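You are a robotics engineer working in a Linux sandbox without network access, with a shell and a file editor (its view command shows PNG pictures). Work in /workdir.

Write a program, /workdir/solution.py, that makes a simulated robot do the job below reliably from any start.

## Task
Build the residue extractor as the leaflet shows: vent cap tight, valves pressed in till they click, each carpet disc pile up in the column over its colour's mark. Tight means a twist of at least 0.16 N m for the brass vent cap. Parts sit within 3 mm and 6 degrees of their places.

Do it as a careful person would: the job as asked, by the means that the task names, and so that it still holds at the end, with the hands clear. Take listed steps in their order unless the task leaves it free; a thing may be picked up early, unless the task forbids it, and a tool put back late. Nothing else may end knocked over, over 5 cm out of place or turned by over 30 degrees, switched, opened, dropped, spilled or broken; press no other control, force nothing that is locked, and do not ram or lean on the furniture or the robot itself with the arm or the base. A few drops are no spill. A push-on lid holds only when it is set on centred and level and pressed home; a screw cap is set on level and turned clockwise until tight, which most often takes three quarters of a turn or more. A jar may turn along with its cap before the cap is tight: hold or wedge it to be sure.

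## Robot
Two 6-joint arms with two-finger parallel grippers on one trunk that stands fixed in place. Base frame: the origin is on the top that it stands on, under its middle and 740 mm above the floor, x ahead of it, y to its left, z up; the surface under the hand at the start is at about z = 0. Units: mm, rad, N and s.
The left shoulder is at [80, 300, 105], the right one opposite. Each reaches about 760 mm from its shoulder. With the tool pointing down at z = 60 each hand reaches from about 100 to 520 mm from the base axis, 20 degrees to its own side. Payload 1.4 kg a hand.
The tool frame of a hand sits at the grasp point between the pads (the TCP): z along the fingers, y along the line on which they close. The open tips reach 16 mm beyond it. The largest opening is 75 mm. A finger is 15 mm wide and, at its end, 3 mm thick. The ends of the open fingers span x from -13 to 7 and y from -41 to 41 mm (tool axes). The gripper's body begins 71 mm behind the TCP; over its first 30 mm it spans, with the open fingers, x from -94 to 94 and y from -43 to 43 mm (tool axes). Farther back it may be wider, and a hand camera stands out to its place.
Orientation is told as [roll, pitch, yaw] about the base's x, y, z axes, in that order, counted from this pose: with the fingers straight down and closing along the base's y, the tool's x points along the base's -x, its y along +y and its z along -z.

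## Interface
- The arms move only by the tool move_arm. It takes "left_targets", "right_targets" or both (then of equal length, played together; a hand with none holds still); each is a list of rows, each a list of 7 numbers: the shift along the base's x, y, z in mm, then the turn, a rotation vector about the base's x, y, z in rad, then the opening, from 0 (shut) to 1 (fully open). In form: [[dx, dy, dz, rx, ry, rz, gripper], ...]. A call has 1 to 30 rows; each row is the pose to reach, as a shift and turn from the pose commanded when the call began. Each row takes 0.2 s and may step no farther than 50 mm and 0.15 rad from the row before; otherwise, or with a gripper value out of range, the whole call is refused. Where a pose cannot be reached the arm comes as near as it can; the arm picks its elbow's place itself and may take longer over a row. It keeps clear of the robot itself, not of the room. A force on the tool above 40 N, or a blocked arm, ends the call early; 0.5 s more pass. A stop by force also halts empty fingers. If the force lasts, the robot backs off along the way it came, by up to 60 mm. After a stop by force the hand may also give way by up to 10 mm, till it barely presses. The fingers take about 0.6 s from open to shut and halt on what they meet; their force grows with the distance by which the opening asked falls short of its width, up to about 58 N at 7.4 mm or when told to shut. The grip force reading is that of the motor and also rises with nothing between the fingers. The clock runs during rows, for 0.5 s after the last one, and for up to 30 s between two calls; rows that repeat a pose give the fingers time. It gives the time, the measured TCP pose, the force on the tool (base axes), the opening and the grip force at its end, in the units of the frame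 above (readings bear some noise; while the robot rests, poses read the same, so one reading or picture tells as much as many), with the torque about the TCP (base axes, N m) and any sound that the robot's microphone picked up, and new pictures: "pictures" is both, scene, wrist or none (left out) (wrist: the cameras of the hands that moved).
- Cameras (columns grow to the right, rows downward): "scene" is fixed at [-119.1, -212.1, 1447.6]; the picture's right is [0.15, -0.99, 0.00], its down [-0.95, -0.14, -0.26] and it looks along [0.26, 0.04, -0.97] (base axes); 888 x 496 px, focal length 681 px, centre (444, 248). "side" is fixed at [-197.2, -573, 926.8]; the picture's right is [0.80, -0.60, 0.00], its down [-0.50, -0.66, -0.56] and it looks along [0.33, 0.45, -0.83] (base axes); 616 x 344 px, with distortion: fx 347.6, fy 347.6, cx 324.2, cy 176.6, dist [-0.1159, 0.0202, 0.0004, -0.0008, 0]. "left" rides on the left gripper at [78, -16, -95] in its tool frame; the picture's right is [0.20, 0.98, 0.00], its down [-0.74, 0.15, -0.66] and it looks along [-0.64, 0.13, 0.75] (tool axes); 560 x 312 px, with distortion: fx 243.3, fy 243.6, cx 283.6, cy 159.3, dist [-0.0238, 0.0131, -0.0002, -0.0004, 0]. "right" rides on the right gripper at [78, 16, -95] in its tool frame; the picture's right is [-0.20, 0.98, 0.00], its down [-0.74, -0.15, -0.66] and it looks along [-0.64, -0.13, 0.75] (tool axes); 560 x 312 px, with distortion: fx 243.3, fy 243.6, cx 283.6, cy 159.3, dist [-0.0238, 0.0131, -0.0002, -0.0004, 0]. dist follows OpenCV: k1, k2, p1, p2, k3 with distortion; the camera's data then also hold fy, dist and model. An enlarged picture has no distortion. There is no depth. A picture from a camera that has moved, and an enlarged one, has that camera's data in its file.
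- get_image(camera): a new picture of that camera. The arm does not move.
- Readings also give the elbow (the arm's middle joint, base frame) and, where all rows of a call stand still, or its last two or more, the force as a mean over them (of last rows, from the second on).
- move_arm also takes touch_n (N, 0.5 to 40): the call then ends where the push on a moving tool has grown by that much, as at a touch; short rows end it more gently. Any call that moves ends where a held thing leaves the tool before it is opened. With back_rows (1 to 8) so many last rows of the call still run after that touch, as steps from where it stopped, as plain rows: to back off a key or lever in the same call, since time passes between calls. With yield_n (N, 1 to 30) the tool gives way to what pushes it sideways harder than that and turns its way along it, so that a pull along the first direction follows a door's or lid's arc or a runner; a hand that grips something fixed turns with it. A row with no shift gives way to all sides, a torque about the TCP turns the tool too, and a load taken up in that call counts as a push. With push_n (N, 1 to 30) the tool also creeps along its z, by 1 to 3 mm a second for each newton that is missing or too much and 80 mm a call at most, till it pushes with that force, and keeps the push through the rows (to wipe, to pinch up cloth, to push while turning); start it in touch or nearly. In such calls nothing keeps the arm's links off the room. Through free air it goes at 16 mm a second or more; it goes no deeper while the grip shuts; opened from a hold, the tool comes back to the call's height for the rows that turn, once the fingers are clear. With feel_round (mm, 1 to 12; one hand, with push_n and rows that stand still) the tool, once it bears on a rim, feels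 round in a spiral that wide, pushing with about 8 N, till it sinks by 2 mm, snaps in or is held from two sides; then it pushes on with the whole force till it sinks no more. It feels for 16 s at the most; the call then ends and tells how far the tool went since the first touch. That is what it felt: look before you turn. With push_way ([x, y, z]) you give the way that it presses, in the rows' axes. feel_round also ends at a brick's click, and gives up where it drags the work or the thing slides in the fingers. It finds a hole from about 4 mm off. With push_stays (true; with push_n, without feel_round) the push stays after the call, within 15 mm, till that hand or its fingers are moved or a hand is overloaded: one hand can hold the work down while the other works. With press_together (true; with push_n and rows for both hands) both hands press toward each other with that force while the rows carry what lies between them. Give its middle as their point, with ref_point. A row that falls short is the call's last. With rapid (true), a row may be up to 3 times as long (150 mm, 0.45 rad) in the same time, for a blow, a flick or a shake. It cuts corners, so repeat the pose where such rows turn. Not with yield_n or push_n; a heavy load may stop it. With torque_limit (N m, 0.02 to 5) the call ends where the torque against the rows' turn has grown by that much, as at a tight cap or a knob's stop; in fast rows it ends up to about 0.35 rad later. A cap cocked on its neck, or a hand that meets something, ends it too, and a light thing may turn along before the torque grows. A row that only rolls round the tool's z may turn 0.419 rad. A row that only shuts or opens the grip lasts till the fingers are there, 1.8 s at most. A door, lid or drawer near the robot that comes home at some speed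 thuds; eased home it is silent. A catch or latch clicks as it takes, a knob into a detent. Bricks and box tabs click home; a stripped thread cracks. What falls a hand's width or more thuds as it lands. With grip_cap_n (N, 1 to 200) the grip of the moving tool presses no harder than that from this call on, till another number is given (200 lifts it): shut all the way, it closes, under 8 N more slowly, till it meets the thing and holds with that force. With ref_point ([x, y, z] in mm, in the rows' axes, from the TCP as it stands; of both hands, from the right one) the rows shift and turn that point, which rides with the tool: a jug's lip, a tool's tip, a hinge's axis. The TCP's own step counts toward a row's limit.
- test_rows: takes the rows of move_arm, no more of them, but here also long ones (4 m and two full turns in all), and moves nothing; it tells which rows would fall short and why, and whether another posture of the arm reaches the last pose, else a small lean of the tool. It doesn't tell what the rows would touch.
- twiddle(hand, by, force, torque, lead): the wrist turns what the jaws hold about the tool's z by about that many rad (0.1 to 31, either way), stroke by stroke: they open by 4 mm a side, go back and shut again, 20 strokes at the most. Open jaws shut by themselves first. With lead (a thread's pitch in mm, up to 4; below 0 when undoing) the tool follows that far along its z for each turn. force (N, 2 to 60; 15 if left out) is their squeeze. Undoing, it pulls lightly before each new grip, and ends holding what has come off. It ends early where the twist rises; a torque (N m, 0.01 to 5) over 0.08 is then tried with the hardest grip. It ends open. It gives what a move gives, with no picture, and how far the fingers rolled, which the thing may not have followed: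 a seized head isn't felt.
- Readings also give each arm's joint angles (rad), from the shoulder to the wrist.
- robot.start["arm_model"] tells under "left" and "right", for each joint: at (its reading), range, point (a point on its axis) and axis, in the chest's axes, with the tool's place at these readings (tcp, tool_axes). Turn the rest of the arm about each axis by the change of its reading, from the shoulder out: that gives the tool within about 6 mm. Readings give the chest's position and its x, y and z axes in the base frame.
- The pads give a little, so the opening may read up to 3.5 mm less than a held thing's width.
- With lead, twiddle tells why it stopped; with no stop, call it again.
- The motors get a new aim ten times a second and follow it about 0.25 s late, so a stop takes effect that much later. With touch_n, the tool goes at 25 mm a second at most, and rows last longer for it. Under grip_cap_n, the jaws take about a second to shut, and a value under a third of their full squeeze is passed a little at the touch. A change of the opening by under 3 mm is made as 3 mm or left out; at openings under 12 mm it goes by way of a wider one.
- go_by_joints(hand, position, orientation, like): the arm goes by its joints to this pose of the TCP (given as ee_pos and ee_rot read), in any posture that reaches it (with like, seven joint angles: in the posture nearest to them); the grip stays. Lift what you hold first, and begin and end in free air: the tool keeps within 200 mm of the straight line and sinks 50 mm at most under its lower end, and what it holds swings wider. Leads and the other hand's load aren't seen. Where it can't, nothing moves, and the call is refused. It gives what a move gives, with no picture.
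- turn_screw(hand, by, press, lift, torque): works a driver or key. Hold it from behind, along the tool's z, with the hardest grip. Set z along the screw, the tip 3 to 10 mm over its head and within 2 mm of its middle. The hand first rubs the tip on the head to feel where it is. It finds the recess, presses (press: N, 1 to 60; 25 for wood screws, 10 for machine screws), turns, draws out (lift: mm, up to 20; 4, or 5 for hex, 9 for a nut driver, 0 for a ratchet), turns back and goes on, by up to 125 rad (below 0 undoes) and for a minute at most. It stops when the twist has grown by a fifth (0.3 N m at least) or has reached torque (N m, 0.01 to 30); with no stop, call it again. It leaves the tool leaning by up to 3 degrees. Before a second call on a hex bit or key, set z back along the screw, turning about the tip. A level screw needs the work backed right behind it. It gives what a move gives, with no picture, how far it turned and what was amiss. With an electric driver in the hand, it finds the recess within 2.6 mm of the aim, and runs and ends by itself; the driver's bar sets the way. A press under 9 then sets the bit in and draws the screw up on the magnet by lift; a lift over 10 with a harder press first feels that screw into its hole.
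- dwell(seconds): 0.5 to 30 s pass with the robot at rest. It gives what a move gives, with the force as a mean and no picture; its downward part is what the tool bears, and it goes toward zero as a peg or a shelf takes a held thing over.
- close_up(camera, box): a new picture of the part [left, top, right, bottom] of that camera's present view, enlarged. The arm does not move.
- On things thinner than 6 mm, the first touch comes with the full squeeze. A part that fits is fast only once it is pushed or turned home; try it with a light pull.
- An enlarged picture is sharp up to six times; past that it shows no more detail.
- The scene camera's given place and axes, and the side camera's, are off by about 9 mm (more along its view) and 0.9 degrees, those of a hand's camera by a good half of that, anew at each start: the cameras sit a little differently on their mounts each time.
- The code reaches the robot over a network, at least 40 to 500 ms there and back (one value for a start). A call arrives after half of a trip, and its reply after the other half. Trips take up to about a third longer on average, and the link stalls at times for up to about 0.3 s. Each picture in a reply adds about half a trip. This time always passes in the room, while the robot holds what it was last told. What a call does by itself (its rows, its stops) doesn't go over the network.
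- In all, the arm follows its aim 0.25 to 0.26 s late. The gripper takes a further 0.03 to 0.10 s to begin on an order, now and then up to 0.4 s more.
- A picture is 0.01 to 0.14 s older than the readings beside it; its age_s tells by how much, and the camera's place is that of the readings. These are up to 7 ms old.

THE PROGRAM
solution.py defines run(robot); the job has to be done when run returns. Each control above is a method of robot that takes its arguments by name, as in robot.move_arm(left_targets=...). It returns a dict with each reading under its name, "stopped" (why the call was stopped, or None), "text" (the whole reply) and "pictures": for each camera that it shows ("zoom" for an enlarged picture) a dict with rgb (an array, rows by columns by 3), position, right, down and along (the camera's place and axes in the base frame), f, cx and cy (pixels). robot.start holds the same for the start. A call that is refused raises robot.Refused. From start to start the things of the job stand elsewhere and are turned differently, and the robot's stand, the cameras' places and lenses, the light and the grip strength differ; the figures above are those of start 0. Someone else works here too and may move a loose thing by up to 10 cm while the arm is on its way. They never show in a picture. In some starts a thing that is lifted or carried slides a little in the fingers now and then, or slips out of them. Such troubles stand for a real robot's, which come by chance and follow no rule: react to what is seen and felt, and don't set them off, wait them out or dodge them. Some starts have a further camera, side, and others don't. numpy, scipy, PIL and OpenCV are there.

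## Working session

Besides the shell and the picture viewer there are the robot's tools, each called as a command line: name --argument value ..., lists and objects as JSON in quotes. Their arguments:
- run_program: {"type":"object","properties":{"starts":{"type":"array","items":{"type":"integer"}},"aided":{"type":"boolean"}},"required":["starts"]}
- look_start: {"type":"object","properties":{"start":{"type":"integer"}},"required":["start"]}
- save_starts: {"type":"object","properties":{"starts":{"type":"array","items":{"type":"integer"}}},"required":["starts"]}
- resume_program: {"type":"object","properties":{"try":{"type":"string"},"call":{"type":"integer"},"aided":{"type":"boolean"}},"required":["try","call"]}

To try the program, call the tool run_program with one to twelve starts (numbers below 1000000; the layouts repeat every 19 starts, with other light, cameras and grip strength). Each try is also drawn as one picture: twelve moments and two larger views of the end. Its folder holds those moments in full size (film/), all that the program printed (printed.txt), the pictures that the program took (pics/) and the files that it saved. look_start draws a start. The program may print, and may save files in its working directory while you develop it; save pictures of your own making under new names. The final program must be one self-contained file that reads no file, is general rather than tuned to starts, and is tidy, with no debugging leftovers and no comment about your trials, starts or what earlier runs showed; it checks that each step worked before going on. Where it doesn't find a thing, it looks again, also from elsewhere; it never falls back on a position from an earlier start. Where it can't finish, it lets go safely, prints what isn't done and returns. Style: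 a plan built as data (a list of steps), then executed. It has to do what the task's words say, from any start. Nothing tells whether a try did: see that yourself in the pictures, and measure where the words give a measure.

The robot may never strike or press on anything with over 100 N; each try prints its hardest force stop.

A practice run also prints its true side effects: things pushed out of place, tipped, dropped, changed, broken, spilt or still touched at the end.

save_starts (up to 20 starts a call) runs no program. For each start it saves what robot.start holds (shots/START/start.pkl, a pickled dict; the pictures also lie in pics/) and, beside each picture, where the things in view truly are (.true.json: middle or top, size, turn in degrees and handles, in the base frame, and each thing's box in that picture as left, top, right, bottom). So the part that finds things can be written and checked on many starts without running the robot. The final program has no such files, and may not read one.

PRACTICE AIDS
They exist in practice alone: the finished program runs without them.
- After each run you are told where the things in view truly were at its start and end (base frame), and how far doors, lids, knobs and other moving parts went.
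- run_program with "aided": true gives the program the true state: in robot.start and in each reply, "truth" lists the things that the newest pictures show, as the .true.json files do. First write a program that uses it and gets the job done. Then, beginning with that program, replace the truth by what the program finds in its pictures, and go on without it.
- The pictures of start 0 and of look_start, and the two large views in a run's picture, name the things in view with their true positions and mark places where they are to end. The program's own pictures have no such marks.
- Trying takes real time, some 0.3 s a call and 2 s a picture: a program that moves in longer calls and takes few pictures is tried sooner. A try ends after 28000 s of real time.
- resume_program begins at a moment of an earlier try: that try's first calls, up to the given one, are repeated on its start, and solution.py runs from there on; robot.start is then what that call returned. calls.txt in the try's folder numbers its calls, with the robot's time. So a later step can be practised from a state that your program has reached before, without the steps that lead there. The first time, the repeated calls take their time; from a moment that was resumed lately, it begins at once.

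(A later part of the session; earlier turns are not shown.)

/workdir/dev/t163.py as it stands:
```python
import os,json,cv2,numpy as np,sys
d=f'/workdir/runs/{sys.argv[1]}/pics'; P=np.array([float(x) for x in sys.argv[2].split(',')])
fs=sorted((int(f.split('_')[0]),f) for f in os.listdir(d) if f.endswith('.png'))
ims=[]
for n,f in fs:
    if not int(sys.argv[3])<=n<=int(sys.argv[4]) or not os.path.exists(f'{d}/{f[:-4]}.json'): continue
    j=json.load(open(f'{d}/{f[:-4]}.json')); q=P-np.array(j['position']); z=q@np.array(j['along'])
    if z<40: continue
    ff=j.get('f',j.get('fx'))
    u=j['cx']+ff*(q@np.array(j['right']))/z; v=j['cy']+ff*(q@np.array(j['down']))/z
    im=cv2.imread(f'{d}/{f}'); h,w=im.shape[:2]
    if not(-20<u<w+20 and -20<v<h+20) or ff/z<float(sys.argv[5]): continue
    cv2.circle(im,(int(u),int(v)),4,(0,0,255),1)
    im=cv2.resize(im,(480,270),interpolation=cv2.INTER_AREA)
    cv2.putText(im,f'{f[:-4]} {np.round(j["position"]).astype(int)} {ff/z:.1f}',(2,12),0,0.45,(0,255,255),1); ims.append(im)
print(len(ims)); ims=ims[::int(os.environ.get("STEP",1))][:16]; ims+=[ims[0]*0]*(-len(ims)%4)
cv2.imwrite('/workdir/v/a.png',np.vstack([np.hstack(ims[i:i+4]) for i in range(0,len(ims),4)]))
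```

View /workdir/v/a.png

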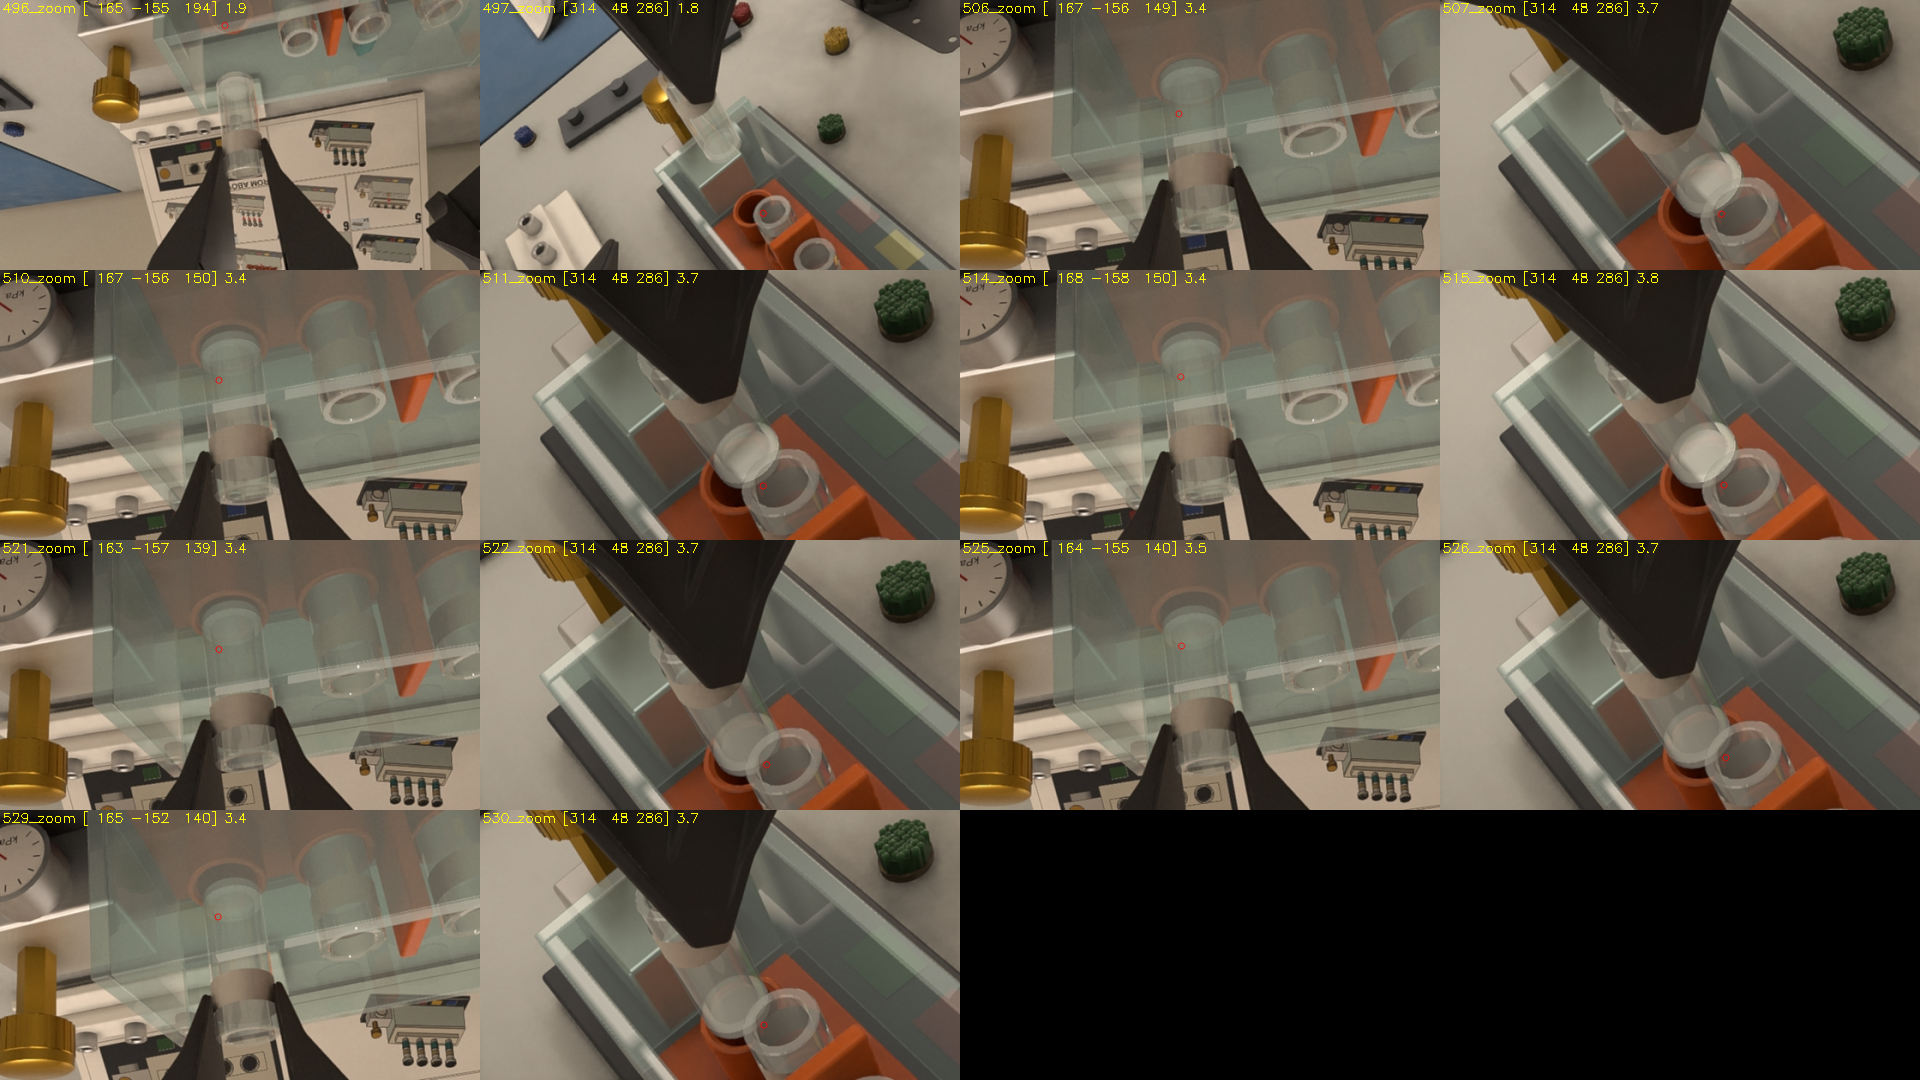

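```bash
cd /workdir/dev; python t163.py 036_start350 290,-170,60 531 590 1.5
```

```text
8
```

View /workdir/v/a.png

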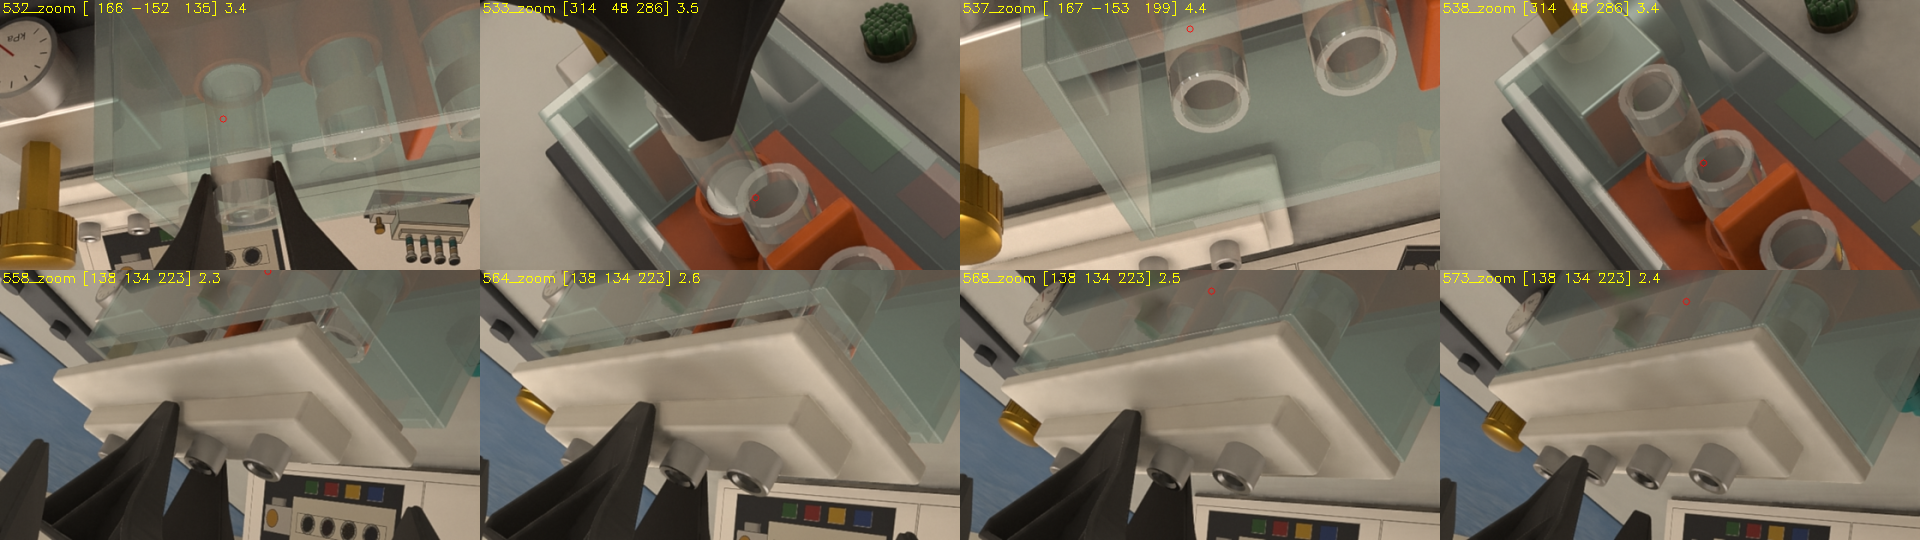

